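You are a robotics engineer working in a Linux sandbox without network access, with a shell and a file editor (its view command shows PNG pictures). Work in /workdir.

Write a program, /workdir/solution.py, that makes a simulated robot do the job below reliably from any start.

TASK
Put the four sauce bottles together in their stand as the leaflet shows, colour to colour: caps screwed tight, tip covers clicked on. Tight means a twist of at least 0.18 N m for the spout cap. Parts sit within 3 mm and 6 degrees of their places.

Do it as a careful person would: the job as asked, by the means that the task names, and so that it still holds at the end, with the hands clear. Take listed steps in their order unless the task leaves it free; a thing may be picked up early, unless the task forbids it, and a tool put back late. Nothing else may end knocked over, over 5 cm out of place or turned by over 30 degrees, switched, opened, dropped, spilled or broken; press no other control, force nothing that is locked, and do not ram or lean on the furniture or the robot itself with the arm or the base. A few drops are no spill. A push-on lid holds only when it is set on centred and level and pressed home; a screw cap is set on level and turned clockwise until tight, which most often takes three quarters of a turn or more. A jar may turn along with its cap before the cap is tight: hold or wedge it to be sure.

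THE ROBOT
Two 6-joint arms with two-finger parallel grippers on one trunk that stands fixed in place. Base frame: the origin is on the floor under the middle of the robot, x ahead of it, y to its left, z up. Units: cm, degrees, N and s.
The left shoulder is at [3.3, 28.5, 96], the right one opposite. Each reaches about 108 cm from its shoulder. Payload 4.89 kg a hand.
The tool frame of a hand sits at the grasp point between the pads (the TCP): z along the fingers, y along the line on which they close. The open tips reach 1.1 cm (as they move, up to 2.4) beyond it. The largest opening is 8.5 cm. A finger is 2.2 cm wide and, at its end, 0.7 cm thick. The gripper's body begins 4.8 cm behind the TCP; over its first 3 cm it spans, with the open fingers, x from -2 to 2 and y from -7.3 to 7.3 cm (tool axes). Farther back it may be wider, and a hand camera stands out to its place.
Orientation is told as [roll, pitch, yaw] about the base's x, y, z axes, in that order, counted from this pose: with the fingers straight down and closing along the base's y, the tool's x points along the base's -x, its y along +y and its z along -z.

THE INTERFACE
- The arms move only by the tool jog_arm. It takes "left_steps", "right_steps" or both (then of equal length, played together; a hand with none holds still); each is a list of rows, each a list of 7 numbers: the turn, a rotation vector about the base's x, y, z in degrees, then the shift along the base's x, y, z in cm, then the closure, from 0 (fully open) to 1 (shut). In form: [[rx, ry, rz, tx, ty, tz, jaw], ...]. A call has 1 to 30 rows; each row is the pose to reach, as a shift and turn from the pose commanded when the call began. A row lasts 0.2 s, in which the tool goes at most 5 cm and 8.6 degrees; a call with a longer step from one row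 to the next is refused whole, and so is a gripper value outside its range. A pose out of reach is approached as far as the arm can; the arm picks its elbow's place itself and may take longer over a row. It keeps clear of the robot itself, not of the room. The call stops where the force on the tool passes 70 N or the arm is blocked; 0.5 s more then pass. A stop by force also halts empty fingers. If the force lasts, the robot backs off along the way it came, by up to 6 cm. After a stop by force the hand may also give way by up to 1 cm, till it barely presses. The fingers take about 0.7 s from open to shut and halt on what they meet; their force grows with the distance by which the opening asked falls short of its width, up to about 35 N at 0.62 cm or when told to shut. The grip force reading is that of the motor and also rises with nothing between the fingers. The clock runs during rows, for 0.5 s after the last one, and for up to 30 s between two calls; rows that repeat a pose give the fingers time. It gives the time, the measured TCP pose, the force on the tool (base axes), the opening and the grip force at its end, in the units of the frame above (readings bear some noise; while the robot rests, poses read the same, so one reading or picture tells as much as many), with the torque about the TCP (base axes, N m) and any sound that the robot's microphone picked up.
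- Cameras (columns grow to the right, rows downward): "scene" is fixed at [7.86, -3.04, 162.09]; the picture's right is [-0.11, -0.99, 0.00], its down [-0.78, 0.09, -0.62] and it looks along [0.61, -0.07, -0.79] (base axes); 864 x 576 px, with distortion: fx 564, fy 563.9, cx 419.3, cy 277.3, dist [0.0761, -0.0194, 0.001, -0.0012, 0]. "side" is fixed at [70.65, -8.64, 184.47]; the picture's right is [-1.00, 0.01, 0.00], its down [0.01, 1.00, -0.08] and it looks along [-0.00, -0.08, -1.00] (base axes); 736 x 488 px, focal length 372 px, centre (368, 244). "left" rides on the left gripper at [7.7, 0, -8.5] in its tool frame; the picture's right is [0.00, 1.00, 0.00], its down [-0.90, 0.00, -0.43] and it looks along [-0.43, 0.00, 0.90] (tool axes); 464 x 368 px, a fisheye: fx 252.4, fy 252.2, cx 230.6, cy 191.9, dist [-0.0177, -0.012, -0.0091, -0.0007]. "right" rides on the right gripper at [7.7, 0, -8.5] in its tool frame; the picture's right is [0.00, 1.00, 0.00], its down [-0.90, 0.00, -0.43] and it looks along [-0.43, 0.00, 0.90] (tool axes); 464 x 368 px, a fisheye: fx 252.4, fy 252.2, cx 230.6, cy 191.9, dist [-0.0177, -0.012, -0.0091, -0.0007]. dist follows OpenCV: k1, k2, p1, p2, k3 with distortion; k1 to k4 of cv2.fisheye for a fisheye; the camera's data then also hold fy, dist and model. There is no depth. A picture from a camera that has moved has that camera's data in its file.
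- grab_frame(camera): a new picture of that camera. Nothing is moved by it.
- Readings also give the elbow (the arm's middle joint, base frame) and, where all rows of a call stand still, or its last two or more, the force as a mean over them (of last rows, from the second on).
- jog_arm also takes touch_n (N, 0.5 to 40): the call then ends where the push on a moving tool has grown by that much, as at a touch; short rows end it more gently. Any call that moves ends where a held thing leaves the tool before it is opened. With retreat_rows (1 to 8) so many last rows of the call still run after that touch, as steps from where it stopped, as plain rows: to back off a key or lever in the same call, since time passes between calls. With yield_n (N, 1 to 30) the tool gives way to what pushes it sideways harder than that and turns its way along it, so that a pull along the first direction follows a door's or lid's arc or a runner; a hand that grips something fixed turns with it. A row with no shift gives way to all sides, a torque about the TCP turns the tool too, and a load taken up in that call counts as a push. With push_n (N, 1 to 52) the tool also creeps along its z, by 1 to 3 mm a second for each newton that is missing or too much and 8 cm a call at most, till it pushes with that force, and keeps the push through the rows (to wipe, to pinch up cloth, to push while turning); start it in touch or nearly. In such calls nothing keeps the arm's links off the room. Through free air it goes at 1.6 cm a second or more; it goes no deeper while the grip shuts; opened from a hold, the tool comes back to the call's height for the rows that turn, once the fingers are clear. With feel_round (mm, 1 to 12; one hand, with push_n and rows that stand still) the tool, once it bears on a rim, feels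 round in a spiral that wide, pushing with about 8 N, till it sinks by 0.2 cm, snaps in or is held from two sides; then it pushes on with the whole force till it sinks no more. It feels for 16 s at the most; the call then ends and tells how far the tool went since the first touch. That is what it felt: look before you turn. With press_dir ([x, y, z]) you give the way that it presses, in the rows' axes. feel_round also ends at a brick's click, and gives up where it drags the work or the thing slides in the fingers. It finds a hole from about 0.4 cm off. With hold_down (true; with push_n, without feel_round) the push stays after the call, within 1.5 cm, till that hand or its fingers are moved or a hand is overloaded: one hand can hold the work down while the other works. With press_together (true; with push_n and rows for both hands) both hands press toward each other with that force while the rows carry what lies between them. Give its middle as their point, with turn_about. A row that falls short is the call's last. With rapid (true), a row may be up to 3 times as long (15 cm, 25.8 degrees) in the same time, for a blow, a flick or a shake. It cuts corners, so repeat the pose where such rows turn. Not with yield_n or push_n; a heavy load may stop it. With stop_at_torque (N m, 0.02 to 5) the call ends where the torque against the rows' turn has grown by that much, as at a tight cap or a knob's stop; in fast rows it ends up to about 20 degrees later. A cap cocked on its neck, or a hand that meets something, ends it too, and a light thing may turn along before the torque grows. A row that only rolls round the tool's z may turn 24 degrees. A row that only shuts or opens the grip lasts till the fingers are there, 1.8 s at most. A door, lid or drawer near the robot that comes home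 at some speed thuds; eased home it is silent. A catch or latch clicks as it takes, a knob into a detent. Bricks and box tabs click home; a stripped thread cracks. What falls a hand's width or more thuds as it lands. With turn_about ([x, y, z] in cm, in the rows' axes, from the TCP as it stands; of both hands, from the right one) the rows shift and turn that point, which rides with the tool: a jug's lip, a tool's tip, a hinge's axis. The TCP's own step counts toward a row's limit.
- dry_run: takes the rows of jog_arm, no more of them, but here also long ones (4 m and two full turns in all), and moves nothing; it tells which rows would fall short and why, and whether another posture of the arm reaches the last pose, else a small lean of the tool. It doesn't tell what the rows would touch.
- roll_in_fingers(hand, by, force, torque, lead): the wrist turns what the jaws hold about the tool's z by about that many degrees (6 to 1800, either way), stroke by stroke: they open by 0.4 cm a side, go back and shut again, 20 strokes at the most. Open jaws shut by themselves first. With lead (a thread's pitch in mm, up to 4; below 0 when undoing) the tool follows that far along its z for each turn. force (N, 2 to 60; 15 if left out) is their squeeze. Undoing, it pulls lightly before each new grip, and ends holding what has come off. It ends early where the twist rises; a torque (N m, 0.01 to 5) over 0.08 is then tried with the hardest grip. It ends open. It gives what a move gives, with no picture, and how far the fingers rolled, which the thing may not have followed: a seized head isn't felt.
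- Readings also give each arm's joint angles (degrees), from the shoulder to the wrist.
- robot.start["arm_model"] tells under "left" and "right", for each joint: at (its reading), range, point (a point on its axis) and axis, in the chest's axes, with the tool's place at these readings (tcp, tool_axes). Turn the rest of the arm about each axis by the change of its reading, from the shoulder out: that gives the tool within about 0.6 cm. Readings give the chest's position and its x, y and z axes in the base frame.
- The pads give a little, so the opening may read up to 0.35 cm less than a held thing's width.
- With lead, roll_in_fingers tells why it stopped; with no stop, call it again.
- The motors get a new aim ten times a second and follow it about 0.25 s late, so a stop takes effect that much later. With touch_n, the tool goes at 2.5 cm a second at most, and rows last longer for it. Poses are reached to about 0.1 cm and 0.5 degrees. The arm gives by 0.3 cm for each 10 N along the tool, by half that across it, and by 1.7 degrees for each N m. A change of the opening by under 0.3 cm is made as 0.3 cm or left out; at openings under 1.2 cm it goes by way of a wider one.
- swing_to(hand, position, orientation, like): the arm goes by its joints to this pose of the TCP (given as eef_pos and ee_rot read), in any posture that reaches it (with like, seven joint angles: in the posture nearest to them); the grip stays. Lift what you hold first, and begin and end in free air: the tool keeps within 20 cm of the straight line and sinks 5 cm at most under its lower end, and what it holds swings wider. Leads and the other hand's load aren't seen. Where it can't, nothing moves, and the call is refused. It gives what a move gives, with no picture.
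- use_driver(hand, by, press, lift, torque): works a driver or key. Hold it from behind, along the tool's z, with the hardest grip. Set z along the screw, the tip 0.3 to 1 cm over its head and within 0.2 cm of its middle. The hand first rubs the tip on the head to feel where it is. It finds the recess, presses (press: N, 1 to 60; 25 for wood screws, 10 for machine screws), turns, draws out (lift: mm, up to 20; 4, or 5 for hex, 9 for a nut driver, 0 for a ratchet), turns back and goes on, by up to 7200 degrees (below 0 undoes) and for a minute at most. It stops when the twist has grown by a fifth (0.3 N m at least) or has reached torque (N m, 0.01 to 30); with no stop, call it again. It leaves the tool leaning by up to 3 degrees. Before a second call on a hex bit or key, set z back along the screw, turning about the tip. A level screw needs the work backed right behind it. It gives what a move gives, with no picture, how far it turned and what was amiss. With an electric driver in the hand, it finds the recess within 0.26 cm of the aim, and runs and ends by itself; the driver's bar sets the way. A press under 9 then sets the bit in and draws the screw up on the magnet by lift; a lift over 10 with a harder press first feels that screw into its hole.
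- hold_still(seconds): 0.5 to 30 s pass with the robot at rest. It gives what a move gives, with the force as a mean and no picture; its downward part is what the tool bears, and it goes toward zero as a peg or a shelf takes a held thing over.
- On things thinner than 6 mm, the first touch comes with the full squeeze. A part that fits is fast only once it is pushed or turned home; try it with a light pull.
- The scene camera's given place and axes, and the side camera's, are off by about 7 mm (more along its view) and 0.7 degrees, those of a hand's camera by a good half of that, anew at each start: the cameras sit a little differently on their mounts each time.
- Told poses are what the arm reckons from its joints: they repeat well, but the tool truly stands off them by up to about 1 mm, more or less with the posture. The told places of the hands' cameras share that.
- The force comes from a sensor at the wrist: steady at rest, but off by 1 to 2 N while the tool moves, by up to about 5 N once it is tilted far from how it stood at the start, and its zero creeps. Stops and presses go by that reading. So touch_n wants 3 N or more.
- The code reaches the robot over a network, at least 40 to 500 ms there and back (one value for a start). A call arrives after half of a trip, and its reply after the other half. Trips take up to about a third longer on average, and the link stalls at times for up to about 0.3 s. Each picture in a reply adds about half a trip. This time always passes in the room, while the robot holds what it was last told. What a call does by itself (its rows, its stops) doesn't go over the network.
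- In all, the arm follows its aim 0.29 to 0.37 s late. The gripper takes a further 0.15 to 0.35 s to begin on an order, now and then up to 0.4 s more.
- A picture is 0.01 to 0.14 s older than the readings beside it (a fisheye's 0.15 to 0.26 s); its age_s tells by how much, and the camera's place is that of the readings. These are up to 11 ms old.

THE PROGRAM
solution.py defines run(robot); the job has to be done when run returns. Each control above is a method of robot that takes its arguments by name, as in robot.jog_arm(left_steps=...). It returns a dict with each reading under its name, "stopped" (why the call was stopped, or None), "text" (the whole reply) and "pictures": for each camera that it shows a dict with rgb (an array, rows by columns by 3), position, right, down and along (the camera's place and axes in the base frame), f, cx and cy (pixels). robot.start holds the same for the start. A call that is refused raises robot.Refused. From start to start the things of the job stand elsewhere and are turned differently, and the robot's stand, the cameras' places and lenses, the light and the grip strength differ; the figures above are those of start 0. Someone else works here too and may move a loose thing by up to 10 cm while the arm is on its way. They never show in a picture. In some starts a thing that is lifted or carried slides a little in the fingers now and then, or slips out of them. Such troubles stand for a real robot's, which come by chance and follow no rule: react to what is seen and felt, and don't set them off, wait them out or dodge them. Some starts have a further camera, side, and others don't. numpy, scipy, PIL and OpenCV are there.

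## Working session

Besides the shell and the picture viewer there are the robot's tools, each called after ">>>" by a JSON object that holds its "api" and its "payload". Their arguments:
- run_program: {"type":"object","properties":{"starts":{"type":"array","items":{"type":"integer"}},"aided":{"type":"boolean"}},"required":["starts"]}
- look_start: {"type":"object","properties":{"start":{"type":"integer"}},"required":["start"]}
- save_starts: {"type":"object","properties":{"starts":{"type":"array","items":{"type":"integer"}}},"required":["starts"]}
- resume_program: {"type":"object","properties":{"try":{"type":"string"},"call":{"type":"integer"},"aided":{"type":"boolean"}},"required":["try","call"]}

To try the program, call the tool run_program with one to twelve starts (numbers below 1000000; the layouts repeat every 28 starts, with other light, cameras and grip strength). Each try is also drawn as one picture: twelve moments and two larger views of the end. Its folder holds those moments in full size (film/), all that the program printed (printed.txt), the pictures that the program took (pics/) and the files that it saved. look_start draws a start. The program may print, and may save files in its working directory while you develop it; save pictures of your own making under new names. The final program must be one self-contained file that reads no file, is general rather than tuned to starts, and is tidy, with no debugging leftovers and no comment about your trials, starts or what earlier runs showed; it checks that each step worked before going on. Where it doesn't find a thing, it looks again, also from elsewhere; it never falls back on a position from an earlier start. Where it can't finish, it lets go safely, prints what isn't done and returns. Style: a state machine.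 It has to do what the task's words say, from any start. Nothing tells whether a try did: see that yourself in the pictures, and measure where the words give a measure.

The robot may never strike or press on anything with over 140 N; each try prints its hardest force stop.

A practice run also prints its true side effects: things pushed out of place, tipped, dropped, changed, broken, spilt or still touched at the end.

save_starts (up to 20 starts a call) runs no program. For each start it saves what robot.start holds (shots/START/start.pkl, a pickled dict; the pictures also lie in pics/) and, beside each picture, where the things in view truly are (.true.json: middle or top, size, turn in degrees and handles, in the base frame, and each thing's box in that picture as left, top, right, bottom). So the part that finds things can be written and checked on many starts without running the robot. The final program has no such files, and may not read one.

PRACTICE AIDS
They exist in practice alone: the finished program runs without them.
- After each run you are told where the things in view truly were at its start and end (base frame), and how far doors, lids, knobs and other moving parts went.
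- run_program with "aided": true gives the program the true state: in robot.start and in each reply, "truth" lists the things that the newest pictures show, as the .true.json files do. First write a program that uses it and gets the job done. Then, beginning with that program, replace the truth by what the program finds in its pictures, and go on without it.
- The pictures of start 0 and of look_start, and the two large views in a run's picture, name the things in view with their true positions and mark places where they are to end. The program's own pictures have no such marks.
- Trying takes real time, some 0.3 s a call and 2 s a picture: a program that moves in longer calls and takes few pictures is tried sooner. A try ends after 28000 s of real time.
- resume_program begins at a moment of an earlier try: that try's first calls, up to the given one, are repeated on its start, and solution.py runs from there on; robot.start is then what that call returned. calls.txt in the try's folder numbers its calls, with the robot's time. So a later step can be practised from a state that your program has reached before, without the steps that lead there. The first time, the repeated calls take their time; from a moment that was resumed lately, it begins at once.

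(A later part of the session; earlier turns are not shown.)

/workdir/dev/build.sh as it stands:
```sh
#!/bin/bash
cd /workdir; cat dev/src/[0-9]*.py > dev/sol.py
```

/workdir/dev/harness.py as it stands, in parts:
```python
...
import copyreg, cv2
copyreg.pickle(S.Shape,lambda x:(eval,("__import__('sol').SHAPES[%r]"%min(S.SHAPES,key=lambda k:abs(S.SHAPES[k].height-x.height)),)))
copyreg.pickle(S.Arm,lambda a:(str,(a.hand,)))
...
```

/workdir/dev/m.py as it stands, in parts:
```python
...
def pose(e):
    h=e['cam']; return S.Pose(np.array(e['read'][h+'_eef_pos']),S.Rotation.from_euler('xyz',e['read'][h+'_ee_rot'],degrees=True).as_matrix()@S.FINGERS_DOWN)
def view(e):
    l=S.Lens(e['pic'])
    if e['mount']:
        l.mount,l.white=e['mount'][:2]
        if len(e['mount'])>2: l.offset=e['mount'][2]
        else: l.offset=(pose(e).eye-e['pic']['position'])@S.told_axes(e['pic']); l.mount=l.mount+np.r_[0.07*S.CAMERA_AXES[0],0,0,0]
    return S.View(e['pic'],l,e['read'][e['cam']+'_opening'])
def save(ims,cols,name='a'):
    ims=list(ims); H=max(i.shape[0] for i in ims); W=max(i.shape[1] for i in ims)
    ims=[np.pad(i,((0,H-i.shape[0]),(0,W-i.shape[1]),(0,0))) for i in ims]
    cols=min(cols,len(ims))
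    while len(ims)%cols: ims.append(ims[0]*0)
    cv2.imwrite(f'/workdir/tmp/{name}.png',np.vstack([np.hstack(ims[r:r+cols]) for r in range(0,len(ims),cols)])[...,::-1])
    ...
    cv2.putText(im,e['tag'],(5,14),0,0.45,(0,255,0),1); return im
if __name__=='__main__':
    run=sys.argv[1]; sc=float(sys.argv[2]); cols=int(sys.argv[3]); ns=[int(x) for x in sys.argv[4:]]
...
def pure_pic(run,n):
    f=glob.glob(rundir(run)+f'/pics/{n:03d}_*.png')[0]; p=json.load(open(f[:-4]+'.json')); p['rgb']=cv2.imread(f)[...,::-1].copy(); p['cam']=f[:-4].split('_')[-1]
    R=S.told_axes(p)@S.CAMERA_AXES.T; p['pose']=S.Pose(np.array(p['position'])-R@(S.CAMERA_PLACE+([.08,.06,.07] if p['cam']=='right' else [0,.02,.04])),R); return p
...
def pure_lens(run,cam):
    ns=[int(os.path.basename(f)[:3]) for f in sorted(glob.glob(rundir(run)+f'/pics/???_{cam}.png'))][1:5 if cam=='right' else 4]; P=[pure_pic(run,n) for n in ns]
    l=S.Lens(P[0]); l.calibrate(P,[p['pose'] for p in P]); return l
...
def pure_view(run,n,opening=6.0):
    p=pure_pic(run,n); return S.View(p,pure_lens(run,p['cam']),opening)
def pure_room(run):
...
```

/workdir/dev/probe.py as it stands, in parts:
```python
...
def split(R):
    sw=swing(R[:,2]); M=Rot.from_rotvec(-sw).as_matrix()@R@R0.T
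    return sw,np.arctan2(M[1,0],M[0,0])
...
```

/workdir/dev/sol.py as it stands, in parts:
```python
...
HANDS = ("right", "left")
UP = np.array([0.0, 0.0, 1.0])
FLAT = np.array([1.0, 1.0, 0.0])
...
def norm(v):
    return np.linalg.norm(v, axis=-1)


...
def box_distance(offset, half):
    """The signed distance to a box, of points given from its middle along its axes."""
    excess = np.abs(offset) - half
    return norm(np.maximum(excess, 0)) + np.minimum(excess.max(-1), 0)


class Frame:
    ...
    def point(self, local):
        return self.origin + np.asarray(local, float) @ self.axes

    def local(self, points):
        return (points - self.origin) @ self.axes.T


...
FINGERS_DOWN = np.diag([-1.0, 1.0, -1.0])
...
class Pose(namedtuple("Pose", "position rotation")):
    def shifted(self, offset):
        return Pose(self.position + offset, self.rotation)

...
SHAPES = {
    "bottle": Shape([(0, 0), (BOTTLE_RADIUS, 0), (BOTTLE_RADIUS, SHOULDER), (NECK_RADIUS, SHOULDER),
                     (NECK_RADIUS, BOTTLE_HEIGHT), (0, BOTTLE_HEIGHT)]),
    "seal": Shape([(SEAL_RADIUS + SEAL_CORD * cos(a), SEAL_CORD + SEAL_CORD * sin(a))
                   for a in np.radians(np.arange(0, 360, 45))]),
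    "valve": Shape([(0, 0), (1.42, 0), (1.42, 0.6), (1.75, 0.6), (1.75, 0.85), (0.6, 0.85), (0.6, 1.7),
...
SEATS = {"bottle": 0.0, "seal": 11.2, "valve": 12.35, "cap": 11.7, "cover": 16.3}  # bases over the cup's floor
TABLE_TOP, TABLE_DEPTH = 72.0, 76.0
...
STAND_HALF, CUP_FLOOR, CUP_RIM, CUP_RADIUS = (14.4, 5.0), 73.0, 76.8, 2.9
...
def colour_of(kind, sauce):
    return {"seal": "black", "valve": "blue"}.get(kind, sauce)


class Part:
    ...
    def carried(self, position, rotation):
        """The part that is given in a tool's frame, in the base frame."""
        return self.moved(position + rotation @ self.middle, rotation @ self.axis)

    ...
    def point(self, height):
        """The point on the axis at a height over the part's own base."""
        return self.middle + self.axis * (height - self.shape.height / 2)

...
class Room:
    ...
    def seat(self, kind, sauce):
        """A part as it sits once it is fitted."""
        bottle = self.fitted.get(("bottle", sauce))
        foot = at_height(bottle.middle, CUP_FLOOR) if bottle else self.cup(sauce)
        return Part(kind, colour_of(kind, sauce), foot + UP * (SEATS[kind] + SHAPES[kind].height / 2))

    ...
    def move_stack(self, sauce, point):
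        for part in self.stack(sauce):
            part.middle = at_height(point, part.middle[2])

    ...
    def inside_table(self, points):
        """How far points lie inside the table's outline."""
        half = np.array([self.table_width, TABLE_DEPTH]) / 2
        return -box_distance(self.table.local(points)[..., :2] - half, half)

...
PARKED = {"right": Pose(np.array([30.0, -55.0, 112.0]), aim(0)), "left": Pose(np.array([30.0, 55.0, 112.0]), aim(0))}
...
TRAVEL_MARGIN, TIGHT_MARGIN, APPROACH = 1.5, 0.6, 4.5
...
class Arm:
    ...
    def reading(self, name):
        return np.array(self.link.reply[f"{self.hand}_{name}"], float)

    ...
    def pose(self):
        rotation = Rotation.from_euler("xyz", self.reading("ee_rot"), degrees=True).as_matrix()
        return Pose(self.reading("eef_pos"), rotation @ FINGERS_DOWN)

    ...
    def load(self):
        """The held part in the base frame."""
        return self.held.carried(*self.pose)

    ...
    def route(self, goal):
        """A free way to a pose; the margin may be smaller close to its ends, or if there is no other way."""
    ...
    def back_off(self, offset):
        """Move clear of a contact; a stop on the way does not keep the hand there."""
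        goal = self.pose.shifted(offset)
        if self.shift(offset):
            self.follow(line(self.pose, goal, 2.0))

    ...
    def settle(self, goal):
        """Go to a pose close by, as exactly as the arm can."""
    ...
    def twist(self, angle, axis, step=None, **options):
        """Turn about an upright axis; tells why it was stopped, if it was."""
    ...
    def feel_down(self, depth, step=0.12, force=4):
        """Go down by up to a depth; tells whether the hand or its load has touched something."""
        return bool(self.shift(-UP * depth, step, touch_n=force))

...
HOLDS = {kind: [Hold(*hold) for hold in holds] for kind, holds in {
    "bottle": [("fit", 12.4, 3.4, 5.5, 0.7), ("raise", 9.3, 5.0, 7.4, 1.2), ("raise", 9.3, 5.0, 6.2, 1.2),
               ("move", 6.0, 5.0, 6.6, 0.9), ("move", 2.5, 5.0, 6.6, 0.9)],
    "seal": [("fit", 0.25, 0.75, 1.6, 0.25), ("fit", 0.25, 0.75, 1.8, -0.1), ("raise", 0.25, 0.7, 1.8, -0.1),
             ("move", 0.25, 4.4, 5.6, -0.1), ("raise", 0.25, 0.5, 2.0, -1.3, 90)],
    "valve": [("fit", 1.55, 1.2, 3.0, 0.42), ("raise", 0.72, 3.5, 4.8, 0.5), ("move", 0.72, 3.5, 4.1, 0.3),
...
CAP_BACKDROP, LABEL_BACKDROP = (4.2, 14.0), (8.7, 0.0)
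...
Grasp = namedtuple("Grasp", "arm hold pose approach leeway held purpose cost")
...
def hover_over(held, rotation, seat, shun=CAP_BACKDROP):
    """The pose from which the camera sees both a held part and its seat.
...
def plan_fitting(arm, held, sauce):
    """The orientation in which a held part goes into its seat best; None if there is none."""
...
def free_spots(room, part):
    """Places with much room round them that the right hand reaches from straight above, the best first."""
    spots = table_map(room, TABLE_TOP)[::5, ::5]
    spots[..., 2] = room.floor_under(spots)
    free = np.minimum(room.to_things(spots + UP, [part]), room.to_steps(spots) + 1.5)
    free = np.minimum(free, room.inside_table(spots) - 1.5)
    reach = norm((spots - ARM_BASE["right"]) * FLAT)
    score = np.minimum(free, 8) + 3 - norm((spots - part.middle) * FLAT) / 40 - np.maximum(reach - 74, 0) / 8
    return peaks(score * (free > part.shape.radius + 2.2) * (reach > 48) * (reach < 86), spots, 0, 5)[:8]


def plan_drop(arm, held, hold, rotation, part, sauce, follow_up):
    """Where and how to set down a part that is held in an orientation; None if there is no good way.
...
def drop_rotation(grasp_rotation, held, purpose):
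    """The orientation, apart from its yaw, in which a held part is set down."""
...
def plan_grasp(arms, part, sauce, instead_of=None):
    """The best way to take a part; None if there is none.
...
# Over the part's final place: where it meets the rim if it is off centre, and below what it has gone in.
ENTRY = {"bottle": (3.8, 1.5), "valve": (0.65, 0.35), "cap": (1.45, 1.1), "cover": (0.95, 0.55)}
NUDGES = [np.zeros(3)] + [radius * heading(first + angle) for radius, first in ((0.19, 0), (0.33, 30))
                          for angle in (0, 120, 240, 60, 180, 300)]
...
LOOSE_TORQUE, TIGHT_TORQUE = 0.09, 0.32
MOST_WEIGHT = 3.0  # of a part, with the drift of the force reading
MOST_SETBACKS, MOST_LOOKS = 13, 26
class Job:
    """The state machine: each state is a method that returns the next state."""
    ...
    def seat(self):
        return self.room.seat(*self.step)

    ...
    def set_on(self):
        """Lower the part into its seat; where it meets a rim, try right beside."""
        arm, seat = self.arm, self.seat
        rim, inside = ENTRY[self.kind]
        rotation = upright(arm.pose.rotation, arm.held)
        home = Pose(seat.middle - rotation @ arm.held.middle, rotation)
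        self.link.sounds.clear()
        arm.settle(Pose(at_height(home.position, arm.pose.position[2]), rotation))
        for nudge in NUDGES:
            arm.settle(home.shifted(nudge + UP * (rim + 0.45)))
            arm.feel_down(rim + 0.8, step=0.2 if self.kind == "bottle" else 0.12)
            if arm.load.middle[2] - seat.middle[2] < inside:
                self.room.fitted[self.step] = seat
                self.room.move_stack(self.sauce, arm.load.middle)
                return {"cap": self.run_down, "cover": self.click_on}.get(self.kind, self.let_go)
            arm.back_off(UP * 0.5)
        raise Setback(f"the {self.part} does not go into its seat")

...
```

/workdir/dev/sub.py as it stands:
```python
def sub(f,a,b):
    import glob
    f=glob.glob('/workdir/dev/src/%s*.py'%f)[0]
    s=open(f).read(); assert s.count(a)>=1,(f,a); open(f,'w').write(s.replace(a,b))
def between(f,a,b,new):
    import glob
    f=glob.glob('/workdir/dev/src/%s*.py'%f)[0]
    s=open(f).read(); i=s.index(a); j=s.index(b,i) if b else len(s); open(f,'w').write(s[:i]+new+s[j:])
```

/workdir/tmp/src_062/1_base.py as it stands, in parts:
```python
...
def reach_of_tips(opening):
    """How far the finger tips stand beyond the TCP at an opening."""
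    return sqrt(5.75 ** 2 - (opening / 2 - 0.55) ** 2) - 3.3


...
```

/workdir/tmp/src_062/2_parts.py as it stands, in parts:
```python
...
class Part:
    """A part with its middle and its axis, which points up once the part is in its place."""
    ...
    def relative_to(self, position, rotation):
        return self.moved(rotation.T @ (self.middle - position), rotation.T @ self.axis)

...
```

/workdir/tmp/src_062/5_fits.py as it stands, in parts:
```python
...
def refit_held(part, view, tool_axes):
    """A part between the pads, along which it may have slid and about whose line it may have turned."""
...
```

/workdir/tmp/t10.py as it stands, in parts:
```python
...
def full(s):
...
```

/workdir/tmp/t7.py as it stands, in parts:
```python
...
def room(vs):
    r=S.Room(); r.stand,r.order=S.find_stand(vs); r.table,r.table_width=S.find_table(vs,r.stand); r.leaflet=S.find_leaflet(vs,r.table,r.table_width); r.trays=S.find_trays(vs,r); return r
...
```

```bash
cd /workdir/dev; cat > spot.py <<'F'
"spot.py run:kind:n ...: map of the carrying ways for a step"
from m import *
from sol import *
import copyreg, time
copyreg.pickle(S.Shape,lambda x:(eval,("__import__('sol').SHAPES[%r]"%min(S.SHAPES,key=lambda k:abs(S.SHAPES[k].height-x.height)),)))
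def room_of(run):
    f=f'/workdir/tmp/room_{run}.pkl'
    if not os.path.exists(f): pickle.dump(pure_room(run),open(f,'wb'))
    return pickle.load(open(f,'rb'))
def put(arm,pose,w):
    arm.link.reply.update({arm.hand+'_eef_pos':pose.position,arm.hand+'_ee_rot':Rotation.from_matrix(pose.rotation@FINGERS_DOWN).as_euler('xyz',degrees=True),arm.hand+'_opening':w})
class R: start={}
def setup(run,kind,n):
    job=Job(R); r=job.room; r.__dict__.update(room_of(run).__dict__); K=list(SEATS)
    for k in K[:K.index(kind)+1]:
        for s in r.order[:n if k==kind else 4]:
            r.fitted[k,s]=r.seat(k,s); ps=[p for p in r.loose if (p.kind,p.colour)==(k,colour_of(k,s))]
            if ps: r.loose.remove(ps[0])
    for a in job.arms: put(a,PARKED[a.hand],6.0)
    return job
def ways(job,kind,sauce):
    r=job.room; ps=[p for p in r.loose if (p.kind,p.colour)==(kind,colour_of(kind,sauce))]; out=[]
    if not ps: return out
    part=ps[0]
    for _ in range(3):
        g=plan_grasp(job.arms,part,sauce)
        if g is None: break
        a=g.arm; put(a.other,PARKED[a.other.hand],6.); put(a,g.approach,g.hold.width); a.held=g.held; a.opening=0; r.loose.remove(part)
        if g.purpose=='fit': goal=hover_over(g.held,plan_fitting(a,g.held,sauce),r.seat(kind,sauce),LABEL_BACKDROP)
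        else:
            rot=drop_rotation(g.pose.rotation,g.held,g.purpose); d=plan_drop(a,g.held,g.hold,rot,part,sauce,g.purpose=='move'); goal=d.pose.shifted(UP*APPROACH)
        path=a.route(goal); P=np.array([g.held.carried(*p).middle for p in path]); out.append((g.purpose,a.hand,P))
        if g.purpose=='fit': break
        part=d.part; r.loose.append(part); put(a,goal,6.); a.held=None
    return out
def draw(r,W,tag,sc=4):
    im=np.full((70*sc,110*sc,3),235,'u1'); px=lambda p:(np.array([[1,-1]])*(r.table.local(np.reshape(p,(-1,3)))[:,:2]+[8,-60])*sc).astype('i4')
    def box(f,h,c,o=(0,0)): cv2.polylines(im,[px(np.array([f.point([o[0]+a*h[0],o[1]+b*h[1],0]) for a,b in((1,1),(1,-1),(-1,-1),(-1,1))]))],True,c)
    box(r.table,(r.table_width/2,38),(0,0,0),(r.table_width/2,38)); box(r.stand,STAND_HALF,(0,0,0)); box(r.leaflet,(21,10),(120,120,0),(0,10))
    for f,h in r.trays: box(f,h,(0,120,120))
    for p in r.parts: cv2.circle(im,tuple(map(int,px(p.middle)[0])),int(p.shape.radius*sc),(100,100,100))
    for (pur,h,P) in W:
        for q,p in zip(px(P),P): cv2.circle(im,tuple(map(int,q)),int(max(1,(p[2]-72)/5)),(255,0,0) if pur!='fit' else (0,0,255))
    cv2.putText(im,tag,(5,14),0,.45,(0,0,0)); return im
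if __name__=='__main__':
    ims=[]
    for a in sys.argv[1:]:
        run,kind,n=a.split(':'); job=setup(run,kind,int(n)); t=time.time(); W=ways(job,kind,job.room.order[int(n)])
        print(a,[(p,h,len(P),round(P[:,2].max()-72,1),job.room.table.local(P[-1]).round(1)) for p,h,P in W],'%.1f s'%(time.time()-t)); ims.append(draw(job.room,W,a))
    save(ims,3)
F
ls ../runs | grep -E "start(86|99|100)$"; ./py spot.py 062_start104:cap:2 062_start99:cap:3 062_start99:cap:0
```

```text
055_start86
062_start100
062_start99
062_start104:cap:2 [('raise', 'right', 37, np.float64(23.7), array([46. ,  9. ,  7.3])), ('fit', 'right', 16, np.float64(22.5), array([47.5, 25.3, 22.5]))] 3.7 s
062_start99:cap:3 [('raise', 'right', 27, np.float64(25.2), array([40. ,  9. ,  7.4])), ('fit', 'right', 24, np.float64(26.6), array([51.1, 24.5, 22.5]))] 4.6 s
062_start99:cap:0 [('raise', 'left', 34, np.float64(24.9), array([40. ,  9. ,  8.5])), ('fit', 'right', 16, np.float64(22.5), array([32.1, 25.2, 22.5]))] 3.4 s
```

View /workdir/tmp/a.png

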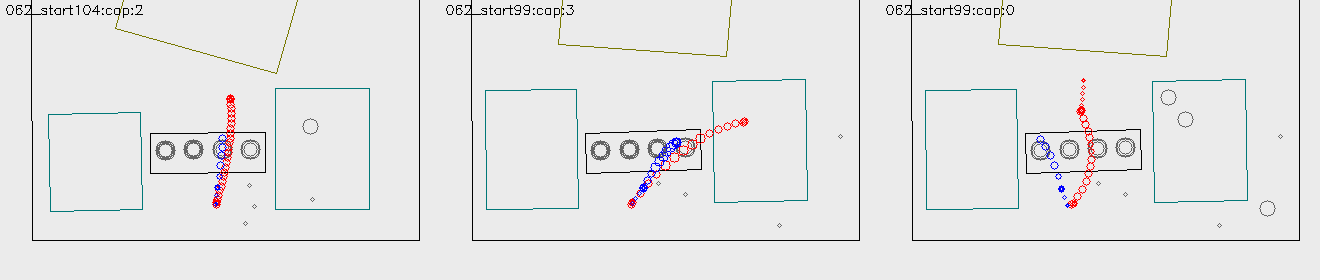

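```bash
cd /workdir/dev; cat > e.py <<'F'
from sub import *
sub('7_','''    """Places with much room round them that the right hand reaches from straight above, the best first."""
''','''    """Places with much room round them that the right hand reaches from straight above, the best first.

    Best are those from which nothing rolls off the table, and to which the way does not lead over the stand.
    """
''')
sub('7_','''    score = np.minimum(free, 8) + 3 - norm((spots - part.middle) * FLAT) / 40 - np.maximum(reach - 74, 0) / 8
''','''    beside_stand = box_distance(room.stand.local(np.linspace(part.middle, spots, 16))[..., :2], STAND_HALF).min(0)
    risk = 6 * np.exp(-room.inside_table(spots) / 8) + 1.5 * (spots[..., 2] == TABLE_TOP) + 2 * (beside_stand < 1)
    score = np.minimum(free, 7) + 9 - risk - norm((spots - part.middle) * FLAT) / 25 - np.maximum(reach - 74, 0) / 8
''')
sub('8_','''        for nudge in NUDGES:
            arm.settle(home.shifted(nudge + UP * (rim + 0.45)))
            arm.feel_down(rim + 0.8, step=0.2 if self.kind == "bottle" else 0.12)
            if arm.load.middle[2] - seat.middle[2] < inside:
''','''        for nudge in NUDGES:
            arm.settle(home.shifted(nudge + UP * (rim + 0.45)))
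            arm.feel_down(rim + 0.8, step=0.2 if self.kind == "bottle" else 0.12)
            if inside < arm.load.middle[2] - seat.middle[2] < rim:  # it may only have grazed the rim
                arm.feel_down(rim - inside + 0.4)
            heights.append(arm.load.middle[2] - seat.middle[2])
            if heights[-1] < inside or self.kind == "cap" and heights[-1] < max(rim - 0.17, max(heights) - 0.35):
''')
sub('8_''','''        arm, seat = self.arm, self.seat
        rim, inside''','''        arm, seat, heights = self.arm, self.seat, []
        rim, inside''')
F
sed -i "s/sub('8_''',/sub('8_',/" e.py; ./py e.py; ./build.sh; awk 'length>120' sol.py
(./py spot.py 062_start104:cap:2 062_start99:cap:3 062_start99:cap:0 062_start99:cap:1 062_start99:cover:0 062_start99:cover:1 062_start99:cover:2 062_start104:cover:0 062_start104:cover:1 062_start104:cover:2 062_start104:cap:0 062_start104:cap:1 ) & 
cat > e2.py <<'F'
from spot import *
for r in ('062_start100','062_start101','062_start102','062_start103','055_start86'): room_of(r)
F
./py e2.py; wait
```

```text
062_start104:cap:2 [('raise', 'right', 38, np.float64(18.7), array([69. , 19. ,  7.9])), ('fit', 'right', 17, np.float64(22.5), array([47.5, 25.3, 22.5]))] 2.8 s
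062_start99:cap:3 [('raise', 'right', 10, np.float64(10.3), array([67., 17.,  8.])), ('fit', 'right', 22, np.float64(22.5), array([51.1, 24.5, 22.5]))] 1.8 s
062_start99:cap:0 [('raise', 'left', 24, np.float64(12.3), array([21. , 25. ,  9.1])), ('fit', 'right', 12, np.float64(22.5), array([32.1, 25.2, 22.5]))] 1.2 s
062_start99:cap:1 [('raise', 'right', 27, np.float64(11.3), array([67. , 16. ,  7.9])), ('fit', 'right', 18, np.float64(22.5), array([39.2, 25.4, 22.5]))] 1.3 s
062_start99:cover:0 [('fit', 'right', 37, np.float64(21.3), array([35.9, 10.2, 21.3]))] 0.6 s
062_start99:cover:1 [('fit', 'right', 40, np.float64(21.3), array([43. , 10.4, 21.3]))] 0.7 s
062_start99:cover:2 [('move', 'right', 34, np.float64(8.2), array([67. , 16. ,  5.9])), ('fit', 'right', 34, np.float64(21.3), array([46.8, 10.1, 21.3]))] 1.8 s
062_start104:cover:0 [('fit', 'right', 44, np.float64(21.3), array([36.8, 10. , 21.3]))] 0.9 s
062_start104:cover:1 [('move', 'right', 30, np.float64(8.3), array([68. , 14. ,  5.9])), ('fit', 'right', 32, np.float64(21.3), array([43.9, 10.1, 21.3]))] 1.5 s
062_start104:cover:2 [('move', 'right', 31, np.float64(8.2), array([68. , 15. ,  5.9])), ('fit', 'right', 35, np.float64(21.3), array([47.6,  9.7, 21.3]))] 1.7 s
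062_start104:cap:0 [('raise', 'right', 12, np.float64(11.2), array([68., 19.,  8.])), ('fit', 'right', 21, np.float64(22.5), array([33.3, 25.2, 22.5]))] 1.4 s
062_start104:cap:1 [('raise', 'right', 11, np.float64(11.2), array([68., 18.,  8.])), ('fit', 'right', 19, np.float64(22.5), array([40.4, 25.2, 22.5]))] 1.6 s
```

View /workdir/tmp/a.png

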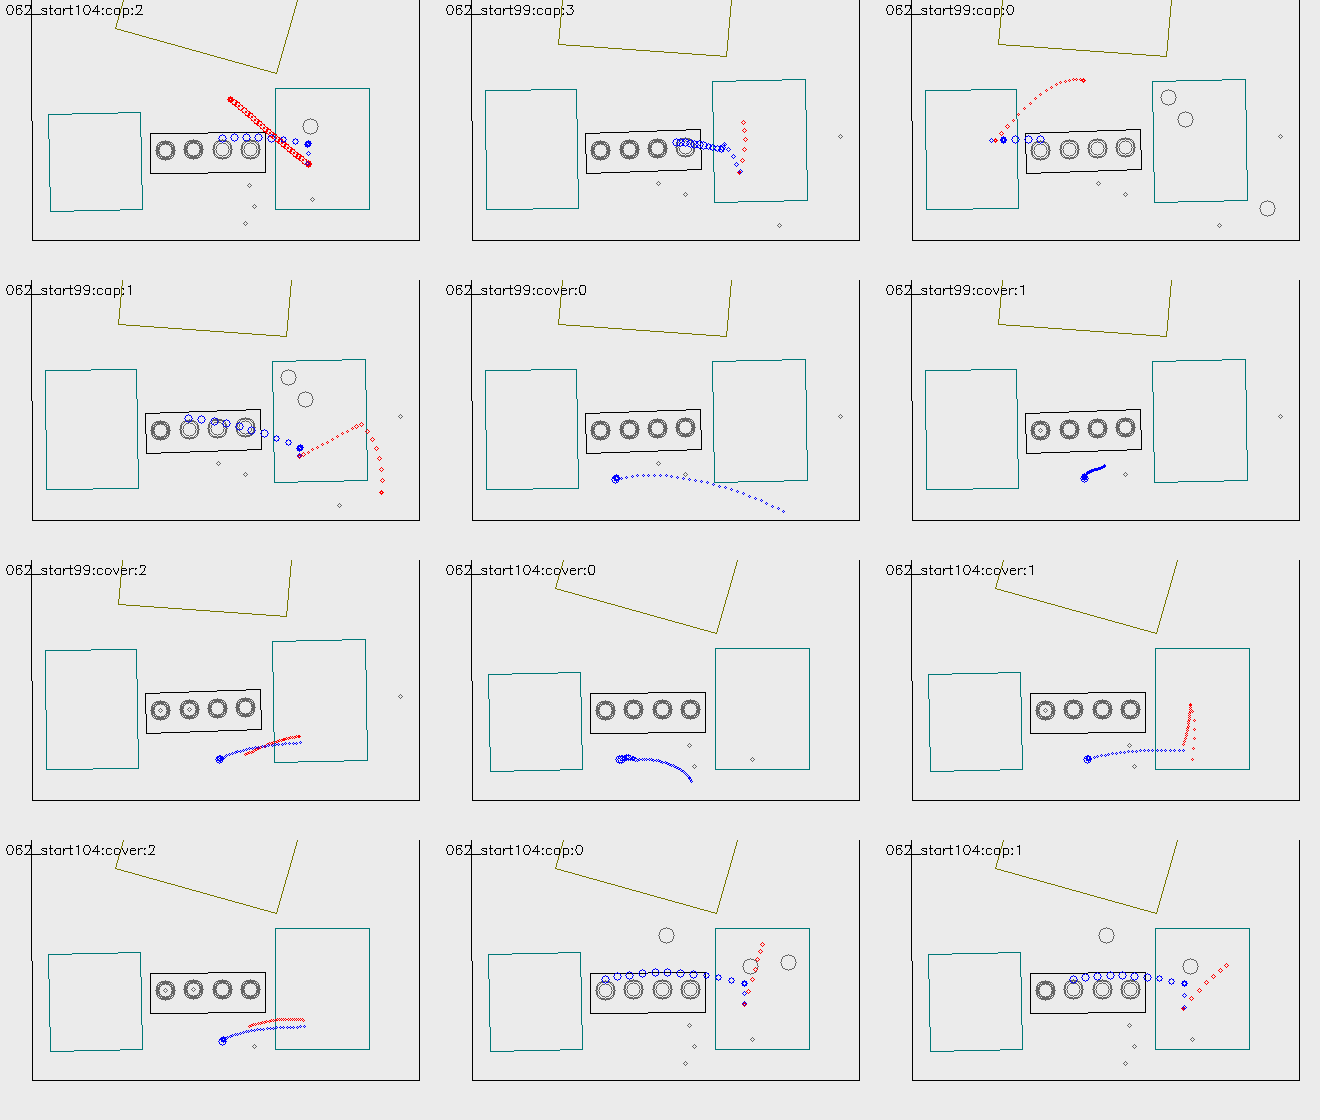

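```bash
cd /workdir/dev; grep -n "def refit_held" -A42 src/5_fits*; cat > e3.py <<'F'
from spot import *
for run,ns in (('062_start101',(411,476,523,626)),):
    for n in ns:
        v=pure_view(run,n,4.49); p=pure_pic(run,n)['pose']; hold=HOLDS['cap'][0]
        c=dict(zip(ns,SAUCES))[n]
        held=Part('cap',c,[0,0,reach_of_tips(hold.width)-hold.depth-(2.75-hold.height)],[0,0,-1])
        l=refit_held(held.carried(*p),v,p.rotation); l=l.relative_to(*p); print(n,held.middle,l.middle,l.axis)
F
./py e3.py
```

```text
315:def refit_held_seal(seal, view, tool_axes):
316-    """A seal that is held by its cord, as it was taken or else turned about that point."""
317-    lever = tool_axes[:, 1] * SEAL_OFFSET * np.sign((seal.middle - view.origin) @ tool_axes[:, 1])
318-
319-    def poses(changes):
320-        turns = Rotation.from_rotvec(changes[:, 3:] @ tool_axes.T[:2], degrees=True)
321-        return seal.middle - lever + turns.apply(lever) + changes[:, :3] @ tool_axes.T, turns.apply(seal.axis)
322-
323-    return fit_seal([view], [(poses, (0.6, 0.3, 0, 0, 0), 1.0), (poses, (0.8, 0.04, 0.7, 25, 25), 0.88)])
324-
325-
326-def find_mouth(views, expected):
327-    """The middle of a standing bottle's mouth; None if it is not about where it is expected."""
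328-    centre, score = fit_ring(views, expected, MOUTH_EDGES, 1.0)
329-    return centre if score > 0.1 else None
330-
331-
332-def find_flange(views, valve):
333-    """The middle of a fitted valve's flange; None if it is not about where it is expected."""
334-    centre, score = fit_ring(views, valve.point(FLANGE_HEIGHT), FLANGE_EDGES, 1.0, "chroma", 2.0)
335-    return centre if score > 0.15 else None
336-
337-
338-def refit(part, views, room):
339-    """A loose part as close pictures show it; None if it is not there."""
340-    if part.kind == "seal":
341-        return refit_seal(part, views, room)
342-    if part.kind == "bottle" and part.tilt < 10:
343-        mouth = find_mouth(views, part.top)
344-        if mouth is not None:
345-            return part.moved(at_height(mouth, part.middle[2]))
346-    if part.lowest > CUP_RIM:
347-        return fit_expected(part, views, close_to(part, 0.5, 12.0))
348-    fit = fit_resting(part, part.point(BULK[part.kind]), views, room)
349-    if fit and fit.error < LOOSEST_FIT:
350-        return fit.part
351-    seen = confirm(part, views, close_to(part, (0.2, 0.2, 0.05), (6.0, 6.0, 1.0)))
352-    return seen if seen and coverage(seen, views) > 0.45 else None
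353-
354-
355:def refit_held(part, view, tool_axes):
356-    """A part between the pads, along which it may have slid and about whose line it may have turned."""
357-    if part.kind == "seal":
358-        return refit_held_seal(part, view, tool_axes)
359-    sight = unit(part.middle - view.origin)
360-    steady = close_to(part, (0.12, 0.04, 0.02), (1.5, 0.7, 1.5),
361-                      np.array([np.cross(tool_axes[:, 1], sight), tool_axes[:, 1], sight]).T)
362-    slid = close_to(part, (0.3, 0.04, 0.7), (15.0, 0.7, 15.0), tool_axes, UNLIKELY)
363-    if part.kind == "bottle":
364-        return fit_expected(part, [view], steady, slid)
365-    sights, guesses = outlines(part, part.point(BULK[part.kind]), [view]), [(part, steady), (part, slid)]
366-    guesses += [(adjust(part, sights, expected, INNER_WEIGHT).part, expected) for expected in (steady, slid) if sights]
367-    fits = filter(None, (snap(guess, [view], expected) for guess, expected in guesses))
368-    seen, _, error = min(fits, key=lambda fit: fit.cost, default=Fit(part, np.inf, np.inf))
369-    if error > 1.3 or coverage(seen, [view]) < LEAST_COVERAGE[part.kind]:
370-        return None
371-    return seen.moved(seen.middle, -seen.axis) if part.kind == "cover" and doubt(seen, [view]) > 0 else seen
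372-
373-
374-def locate_fitted(part, view):
375-    """A point on the axis of a fitted part; None if it is not about where it is expected."""
376-    if part.kind == "bottle":
377-        return find_mouth([view], part.top)
378-    if part.kind == "seal":
379-        seen = refit_seal(part, [view], None)
380-        return seen.middle if seen and seen.middle[2] - part.middle[2] < 0.55 else None
381-    if part.kind == "valve":
382-        return find_flange([view], part)
383-    if part.kind == "cap":
384-        head = Part("head", part.colour, part.middle - UP * SEAL_CORD)
385-        seen = fit_expected(head, [view], close_to(head, (0.5, 0.5, 0.02), 0.3))
386-        return seen and seen.middle
387-    return part.middle if coverage(part, [view]) > 0.4 else None
388-
389-
390-def detect(views, room, kind, colour, count):
391-    """Up to count loose parts of a kind and colour that are not known yet."""
392-    if kind == "seal":
393-        found = count == 1 and find_stray_seal(views, room) or find_seals(views, room)
394-    elif kind == "bottle":
395-        found = [bottle for bottle in find_bottles(views, room) if bottle.colour == colour]
396-    else:
397-        found = []
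411 [0.   0.   0.04] [-0.06 -0.01 -0.02] [-0.01 -0.   -1.  ]
476 [0.   0.   0.04] [-0.03 -0.01  0.01] [-0. -0. -1.]
523 [0.   0.   0.04] [0.06 0.   0.12] [ 0.03  0.   -1.  ]
626 [0.   0.   0.04] [-0.04 -0.    0.01] [-0.01  0.   -1.  ]
```

```bash
cd /workdir; cat > solution.py <<'F'
import sys; sys.path.insert(0,'/workdir/dev')
import numpy as np, harness
import sol as S
from sol import *
def run(robot):
    job=S.Job(robot); arm=job.arms[0]; arm.opening=0.0
    p=arm.pose; home=p.shifted(-UP*1.9)
    def show(tag):
        print(tag,np.round(arm.pose.position-home.position,2),arm.reading('ee_rot'),'F',arm.reading('wrist_force'),'T',arm.reading('wrist_torque'),arm.width,bool(job.link.reply['stopped']),job.link.sounds); job.link.sounds.clear()
    for i,nudge in enumerate(NUDGES[:9]):
        arm.settle(home.shifted(nudge+UP*1.9))
        arm.feel_down(2.25,step=0.12)
        if i>6: show(f'{i} down ')
        arm.back_off(UP*0.5)
    show('back')
    arm.twist(60,arm.pose.position); show('undone')
    arm.back_off(UP*3); show('lifted')
F
```

```text
(no output)
```

>>> {"api": "resume_program", "payload": {"try": "062_start101", "call": 473}}

```text
start 101: the program ran to its end; ended at 1094 s after 30 calls; force stops 0; side effects: sauce berry cap is still touched; picture: runs/064_start101/film.png
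truly, at the start (base frame, cm): bottle stand middle [65.4, -5.9, 74.4], turned -45.0 degrees; chocolate bottle middle [46.9, 17.7, 79.1], turned -45.0 degrees; neck seal middle [38.0, 16.0, 73.6], turned -45.0 degrees; drip valve middle [65.5, -21.1, 73.0], turned -163.0 degrees; caramel bottle middle [57.8, 36.4, 78.5], turned 93.0 degrees; neck seal middle [44.4, 9.6, 73.6], turned -45.0 degrees; drip valve middle [86.5, -27.5, 73.6], turned -45.0 degrees; berry bottle middle [42.6, -10.0, 78.5], turned -136.0 degrees; neck seal middle [36.6, 8.2, 73.6], turned -45.0 degrees; drip valve middle [51.5, -19.4, 73.0], turned -90.0 degrees; mint bottle middle [80.7, -3.4, 78.5], turned -2.0 degrees; neck seal middle [43.7, 1.8, 73.6], turned -45.0 degrees; drip valve middle [64.7, -31.6, 73.0], turned 85.0 degrees; spout cap middle [105.0, -33.7, 73.7], turned -161.0 degrees; tip cover middle [69.0, -34.4, 72.7], turned 77.0 degrees; spout cap middle [76.7, -41.1, 74.2], turned -19.0 degrees
truly, at the end (base frame, cm): bottle stand middle [65.4, -5.9, 74.4], turned -45.0 degrees; chocolate bottle middle [58.4, 2.3, 79.5], turned -167.0 degrees; neck seal middle [68.3, -7.6, 88.0], turned -170.0 degrees; caramel bottle middle [63.4, -2.7, 79.5], turned 32.0 degrees; berry bottle middle [68.2, -7.7, 83.0], turned -63.0 degrees; neck seal middle [73.4, -12.8, 84.5], turned 32.0 degrees; drip valve middle [73.4, -12.9, 86.3], turned -45.0 degrees; mint bottle middle [73.4, -12.9, 79.5], turned 13.0 degrees; neck seal middle [58.4, 2.3, 84.4], turned -76.0 degrees; drip valve middle [68.4, -7.6, 89.8], turned -172.0 degrees; spout cap middle [58.4, 2.3, 87.4], turned -39.0 degrees; tip cover middle [69.0, -34.4, 72.7], turned 77.0 degrees; spout cap middle [63.4, -2.7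, 87.4], turned 46.0 degrees; tip cover middle [84.5, -49.8, 72.7], turned 65.0 degrees; spout cap middle [68.3, -7.5, 91.9], turned 15.0 degrees; tip cover middle [55.2, -7.5, 72.7], turned 33.0 degrees
7 down  [0.28 0.21 1.24] [ 0.1  1.2 45.2] F [-0.8  0.1 -0.6] T [0.2  0.13 0.01] 4.49 True []
8 down  [-0.2   0.12  1.19] [-0.1  1.3 45.2] F [ 3.1 -2.4  0. ] T [-0.06 -0.15  0.01] 4.49 True []
back [-0.19  0.11  1.57] [-0.1  1.3 45.2] F [ 2.9 -2.6 -1.9] T [-0.26 -0.32  0.02] 4.49 False []
undone [-0.24  0.21  1.66] [  0.6   1.5 105. ] F [ 2.4 -0.7 -1.9] T [ 0.1  -0.19  0.  ] 4.49 False []
lifted [-0.28  0.18  4.69] [  0.9   1.4 105. ] F [ 1.1 -0.6 -0.4] T [ 0.11  0.01 -0.01] 4.49 False []
```

```bash
cd /workdir/dev; cat > e.py <<'F'
from sub import *
sub('8_','''        for nudge in NUDGES:
            arm.settle(home.shifted(nudge + UP * (rim + 0.45)))
            arm.feel_down(rim + 0.8, step=0.2 if self.kind == "bottle" else 0.12)
            if inside < arm.load.middle[2] - seat.middle[2] < rim:  # it may only have grazed the rim
                arm.feel_down(rim - inside + 0.4)
            heights.append(arm.load.middle[2] - seat.middle[2])
            if heights[-1] < inside or self.kind == "cap" and heights[-1] < max(rim - 0.17, max(heights) - 0.35):
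''','''        idle_torque = arm.reading("wrist_torque")
        for nudge in NUDGES:
            arm.settle(home.shifted(nudge + UP * (rim + 0.45)))
            threaded = self.kind == "cap" and norm(arm.reading("wrist_torque") - idle_torque) > LEVER_TORQUE
            arm.feel_down(rim + 0.8, step=0.2 if self.kind == "bottle" else 0.12)
            if self.kind == "cap" and inside < arm.load.middle[2] - seat.middle[2] < rim:
                arm.feel_down(0.7)  # it may only have grazed the rim
            if threaded or arm.load.middle[2] - seat.middle[2] < inside:
''')
sub('8_','''        arm, seat, heights = self.arm, self.seat, []
        rim, inside''','''        arm, seat = self.arm, self.seat
        rim, inside''')
sub('8_','"cap": (1.45, 1.1)','"cap": (1.45, 1.25)')
sub('8_','''MOST_WEIGHT = ''','''LEVER_TORQUE = 0.3  # when a cap that is moved aside hangs on the thread and tips its bottle
MOST_WEIGHT = ''')
F
./py e.py; ./build.sh; awk 'length>120' sol.py
cat > e4.py <<'F'
from spot import *
job=setup('062_start101','cap',2)
pickle.dump((job.room,[pure_lens('062_start101',h) for h in HANDS]),open('/workdir/tmp/j101.pkl','wb'))
F
./py e4.py
cd /workdir; cat > solution.py <<'F'
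import sys; sys.path.insert(0,'/workdir/dev')
import harness
H='''
import pickle
r,L=pickle.load(open('/workdir/tmp/j101.pkl','rb')); room.__dict__.update(r.__dict__)
for a,l in zip(job.arms,L): a.lens=l; a.opening=6.0
arm=job.arm=job.arms[0]; arm.opening=0.0; job.kind,job.sauce='cap','red'
job.part=[p for p in room.loose if (p.kind,p.colour)==('cap','red')][0]; room.loose.remove(job.part)
home=arm.pose.shifted(-S.UP*1.9); room.move_stack('red',home.position+home.rotation@[0.06,0,0.12])
arm.held=job.seat.relative_to(*home); arm.held_width=arm.width
job.grasp=S.Grasp(arm,S.HOLDS['cap'][0],home,home,0,arm.held,'fit',0)
first=[job.set_on]
old=S.Job.survey
S.Job.survey=lambda j: j.set_on
'''
def run(robot): harness.run(robot,hook=H,limit=4)
F
```

```text
(no output)
```

>>> {"api": "resume_program", "payload": {"try": "062_start101", "call": 473}}

```text
start 101: the program ran to its end; ended at 1775 s after 324 calls; force stops 0; side effects: none; picture: runs/065_start101/film.png
truly, at the start (base frame, cm): bottle stand middle [65.4, -5.9, 74.4], turned -45.0 degrees; chocolate bottle middle [46.9, 17.7, 79.1], turned -45.0 degrees; neck seal middle [38.0, 16.0, 73.6], turned -45.0 degrees; drip valve middle [65.5, -21.1, 73.0], turned -163.0 degrees; caramel bottle middle [57.8, 36.4, 78.5], turned 93.0 degrees; neck seal middle [44.4, 9.6, 73.6], turned -45.0 degrees; drip valve middle [86.5, -27.5, 73.6], turned -45.0 degrees; berry bottle middle [42.6, -10.0, 78.5], turned -136.0 degrees; neck seal middle [36.6, 8.2, 73.6], turned -45.0 degrees; drip valve middle [51.5, -19.4, 73.0], turned -90.0 degrees; mint bottle middle [80.7, -3.4, 78.5], turned -2.0 degrees; neck seal middle [43.7, 1.8, 73.6], turned -45.0 degrees; drip valve middle [64.7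, -31.6, 73.0], turned 85.0 degrees; spout cap middle [105.0, -33.7, 73.7], turned -161.0 degrees; tip cover middle [69.0, -34.4, 72.7], turned 77.0 degrees; spout cap middle [76.7, -41.1, 74.2], turned -19.0 degrees
truly, at the end (base frame, cm): bottle stand middle [65.4, -5.9, 74.4], turned -45.0 degrees; chocolate bottle middle [58.5, 2.2, 79.5], turned 179.0 degrees; neck seal middle [68.3, -7.8, 84.4], turned 9.0 degrees; caramel bottle middle [63.5, -2.7, 79.5], turned 28.0 degrees; neck seal middle [63.5, -2.8, 84.4], turned 112.0 degrees; berry bottle middle [68.4, -7.8, 79.5], turned 116.0 degrees; neck seal middle [73.5, -12.8, 84.4], turned -85.0 degrees; mint bottle middle [73.5, -12.7, 79.5], turned -103.0 degrees; neck seal middle [58.4, 2.2, 84.4], turned -90.0 degrees; spout cap middle [58.5, 2.2, 87.4], turned -53.0 degrees; tip cover middle [58.5, 2.2, 90.2], turned -167.0 degrees; spout cap middle [63.5, -2.7, 87.4], turned 42.0 degrees; tip cover middle [63.5, -2.7, 90.2], turned -168.0 degrees; spout cap middle [68.4, -7.8, 87.4], turned 119.0 degrees; tip cover middle [68.4, -7.8, 90.2], turned -11.0 degrees; spout cap middle [73.5, -12.7, 87.4], turned 168.0 degrees
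[47] green cap t=1144.9
    47 [ 88.71 -20.35  75.38] tilt 1 az 103 right fit 0 lean 0
[92] brown twist t=1247.6
The brown cap is tight at 0.40 N m.
[114] yellow twist t=1296.1
The yellow cap is tight at 0.34 N m.
[131] red twist t=1336.9
The red cap is tight at 0.37 N m.
[150] green twist t=1382.6
The green cap is tight at 0.37 N m.
[167] brown cover t=1426.1
    167 [ 69.16 -34.33  72.66] tilt 90 az -13 right fit 0 lean 45
[196] yellow cover t=1491.1
    196 [ 84.73 -49.86  72.66] tilt 90 az -25 right move 0 lean 0
    212 [ 79.03 -27.65  73.26] tilt 90 az -145 right fit 0 lean 45
[240] red cover t=1584.2
    240 [55.3  -7.37 72.66] tilt 90 az -57 right fit 0 lean 38
Setback in pick_up: the fingers have closed to 0.0 cm on the red cover.
[252] red cover t=1610.7
    257 search
    262 [46.63 -5.93 72.67] tilt 91 az 170 right fit 0 lean 45
[291] green cover t=1699.2
    291 [ 97.44 -38.57  72.66] tilt 90 az 150 right fit 0 lean 45
[322] green cover t=1767.1
All four bottles are put together.
calls 324 t 1775.0 cpu 18 setbacks 1
```

```bash
cd /workdir; sed -n '1,14p;241,252p' runs/065_start101/trace.txt | cut -c1-200; cp dev/sol.py solution.py; cp dev/sol.py tmp/good_066.py; cp -r dev/src tmp/src_066; cd dev; ./py m.py 065_start101 1 3 $(sed -n '241,252p' ../runs/065_start101/trace.txt | grep picture | cut -d' ' -f1)
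```

```text
1 set_on r 20 [ 0.    0.    0.   -0.   -0.   -2.25  1.  ] {'touch_n': 4} -> [68.67, -7.7, 89.18] [0.3, 1.2, 45.4] F [0.7, -0.3, 1.3] T [0.0, 0.17, 0.02] w 4.49 stopped in row 7 (right hand): the force
2 set_on r 2 [0.  0.  0.  0.  0.  0.5 1. ] {} -> [68.63, -7.69, 89.62] [0.3, 1.1, 45.4] F [0.5, 0.1, -0.5] T [0.0, 0.09, 0.0] w 4.49   t 1050.9
3 set_on r 2 [-0.    0.   -0.    0.22  0.02 -0.14  1.  ] {} -> [68.84, -7.64, 89.54] [0.3, 1.1, 45.4] F [-0.2, -0.1, -0.6] T [0.03, -0.03, 0.0] w 4.49   t 1052.1
4 set_on r 20 [ 0.    0.    0.   -0.   -0.   -2.25  1.  ] {'touch_n': 4} -> [68.89, -7.66, 89.27] [0.3, 1.1, 45.4] F [-0.1, -0.2, 1.5] T [0.02, 0.04, 0.0] w 4.49 stopped in row 6 (right hand): the for
5 set_on r 2 [0.  0.  0.  0.  0.  0.5 1. ] {} -> [68.87, -7.66, 89.64] [0.3, 1.1, 45.4] F [1.2, -0.5, -1.0] T [0.07, 0.19, 0.0] w 4.49   t 1055.2
6 set_on r 2 [-0.    0.   -0.   -0.3   0.15 -0.16  1.  ] {} -> [68.56, -7.49, 89.54] [0.3, 1.1, 45.4] F [0.4, -0.5, -1.0] T [0.08, 0.07, 0.01] w 4.49   t 1056.3
7 set_on r 20 [ 0.    0.    0.   -0.   -0.   -2.25  1.  ] {'touch_n': 4} -> [68.61, -7.5, 89.33] [0.3, 1.1, 45.4] F [0.1, -0.2, 0.9] T [0.0, 0.01, 0.01] w 4.49 stopped in row 6 (right hand): the force
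8 set_on r 2 [0.  0.  0.  0.  0.  0.5 1. ] {} -> [68.56, -7.5, 89.8] [0.3, 1.1, 45.4] F [0.3, -1.2, -0.9] T [0.17, 0.07, -0.01] w 4.49   t 1059.2
9 set_on r 2 [-0.    0.   -0.    0.01 -0.33 -0.32  1.  ] {} -> [68.63, -7.87, 89.49] [0.3, 1.1, 45.4] F [0.1, -0.3, -0.4] T [0.04, 0.03, 0.01] w 4.49   t 1060.4
10 set_on r 20 [ 0.    0.    0.   -0.   -0.   -2.25  1.  ] {'touch_n': 4} -> [68.61, -7.81, 88.99] [0.3, 1.1, 45.4] F [0.5, -0.6, 0.3] T [0.13, 0.11, 0.01] w 4.49 stopped in row 8 (right hand): the fo
11 set_on r 7 [ 0.   0.   0.  -0.  -0.  -0.7  1. ] {'touch_n': 4} -> [68.59, -7.8, 88.96] [0.3, 1.1, 45.3] F [0.1, -0.7, 0.4] T [0.14, 0.06, 0.01] w 4.49 stopped in row 4 (right hand): the force on th
12 set_on r 2 [0.  0.  0.  0.  0.  0.5 1. ] {} -> [68.6, -7.81, 89.47] [0.3, 1.1, 45.4] F [-0.1, -0.2, -1.2] T [0.04, 0.0, 0.01] w 4.49   t 1065.1
13 set_on r 2 [-0.    0.   -0.    0.16  0.3   0.01  1.  ] {} -> [68.77, -7.5, 89.47] [0.3, 1.1, 45.4] F [0.4, -0.7, -1.0] T [0.1, 0.06, 0.0] w 4.49   t 1066.3
14 set_on r 20 [ 0.    0.    0.   -0.   -0.   -2.25  1.  ] {'touch_n': 4} -> [68.76, -7.53, 89.3] [0.3, 1.1, 45.4] F [0.5, -0.1, 0.5] T [0.02, 0.08, 0.01] w 4.49 stopped in row 5 (right hand): the for
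241 find_part r 20 [ -0.19   0.06 116.87  -4.94  -2.82  -0.51   0.3 ] {} -> [58.56, -5.57, 96.8] [0.1, -0.1, -18.4] F [1.4, 1.1, 0.0] T [-0.15, 0.22, 0.02] w 6.01   t 1589.5
242 find_part r 15 [ -0.11   0.09  48.4   -2.4   -1.26 -16.14   0.3 ] {} -> [56.13, -6.85, 80.63] [-0.1, 0.0, 29.9] F [0.6, 0.2, 0.2] T [-0.03, 0.1, 0.03] w 6.01   t 1593.2
243 find_part picture right
244 pick_up r 20 [40.73 -9.62 89.69  0.27 -2.19 -1.66  0.68] {} -> [56.45, -9.07, 78.91] [-0.2, -37.6, 123.3] F [-1.9, 0.4, -3.9] T [0.23, 0.02, -0.14] w 2.73   t 1598.5
245 pick_up r 2 [-0.17  0.08  0.06 -0.05  0.03  0.06  0.68] {} -> [56.4, -9.06, 78.96] [-0.2, -37.5, 123.3] F [-2.6, 0.4, -3.9] T [0.24, -0.05, -0.2] w 2.73   t 1599.7
246 pick_up picture right
247 pick_up r 2 [-0.09  0.13  0.7  -0.02  0.02  0.02  0.68] {} -> [56.35, -8.97, 79.06] [0.4, -37.4, 123.9] F [-1.1, -0.1, -3.8] T [0.28, 0.11, -0.12] w 2.73   t 1601.5
248 pick_up r 2 [ 0.26 -0.21 -0.26  0.03 -0.07 -0.08  0.68] {} -> [56.42, -9.06, 78.97] [-0.2, -37.5, 124.2] F [-1.9, 0.6, -3.6] T [0.21, 0.01, -0.13] w 2.73   t 1602.6
249 pick_up r 5 [-0.09  0.13 -0.2  -0.85  1.22 -4.25  0.68] {'touch_n': 6.0} -> [55.54, -7.81, 74.76] [-0.2, -37.5, 123.7] F [-2.0, 0.1, -3.4] T [0.26, -0.02, -0.18] w 2.73   t 1605.4
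250 pick_up r 3 [0. 0. 0. 0. 0. 0. 1.] {} -> [55.54, -7.81, 74.76] [-0.2, -37.5, 123.7] F [-1.8, -0.2, -3.4] T [0.28, 0.0, -0.17] w 0.0   t 1607.4
251 recover r 3 [0.   0.   0.   0.   0.   0.   0.86] {} -> [55.54, -7.81, 74.76] [-0.2, -37.5, 123.7] F [-2.1, -0.3, -3.2] T [0.28, -0.04, -0.2] w 1.21   t 1609.1
252 recover r 4 [ 0.    0.    0.    0.8  -1.21  4.26  0.86] {} -> [56.32, -9.08, 78.98] [-0.2, -37.5, 123.7] F [-1.5, 0.6, -4.1] T [0.23, 0.09, -0.12] w 1.21   t 1610.7
```

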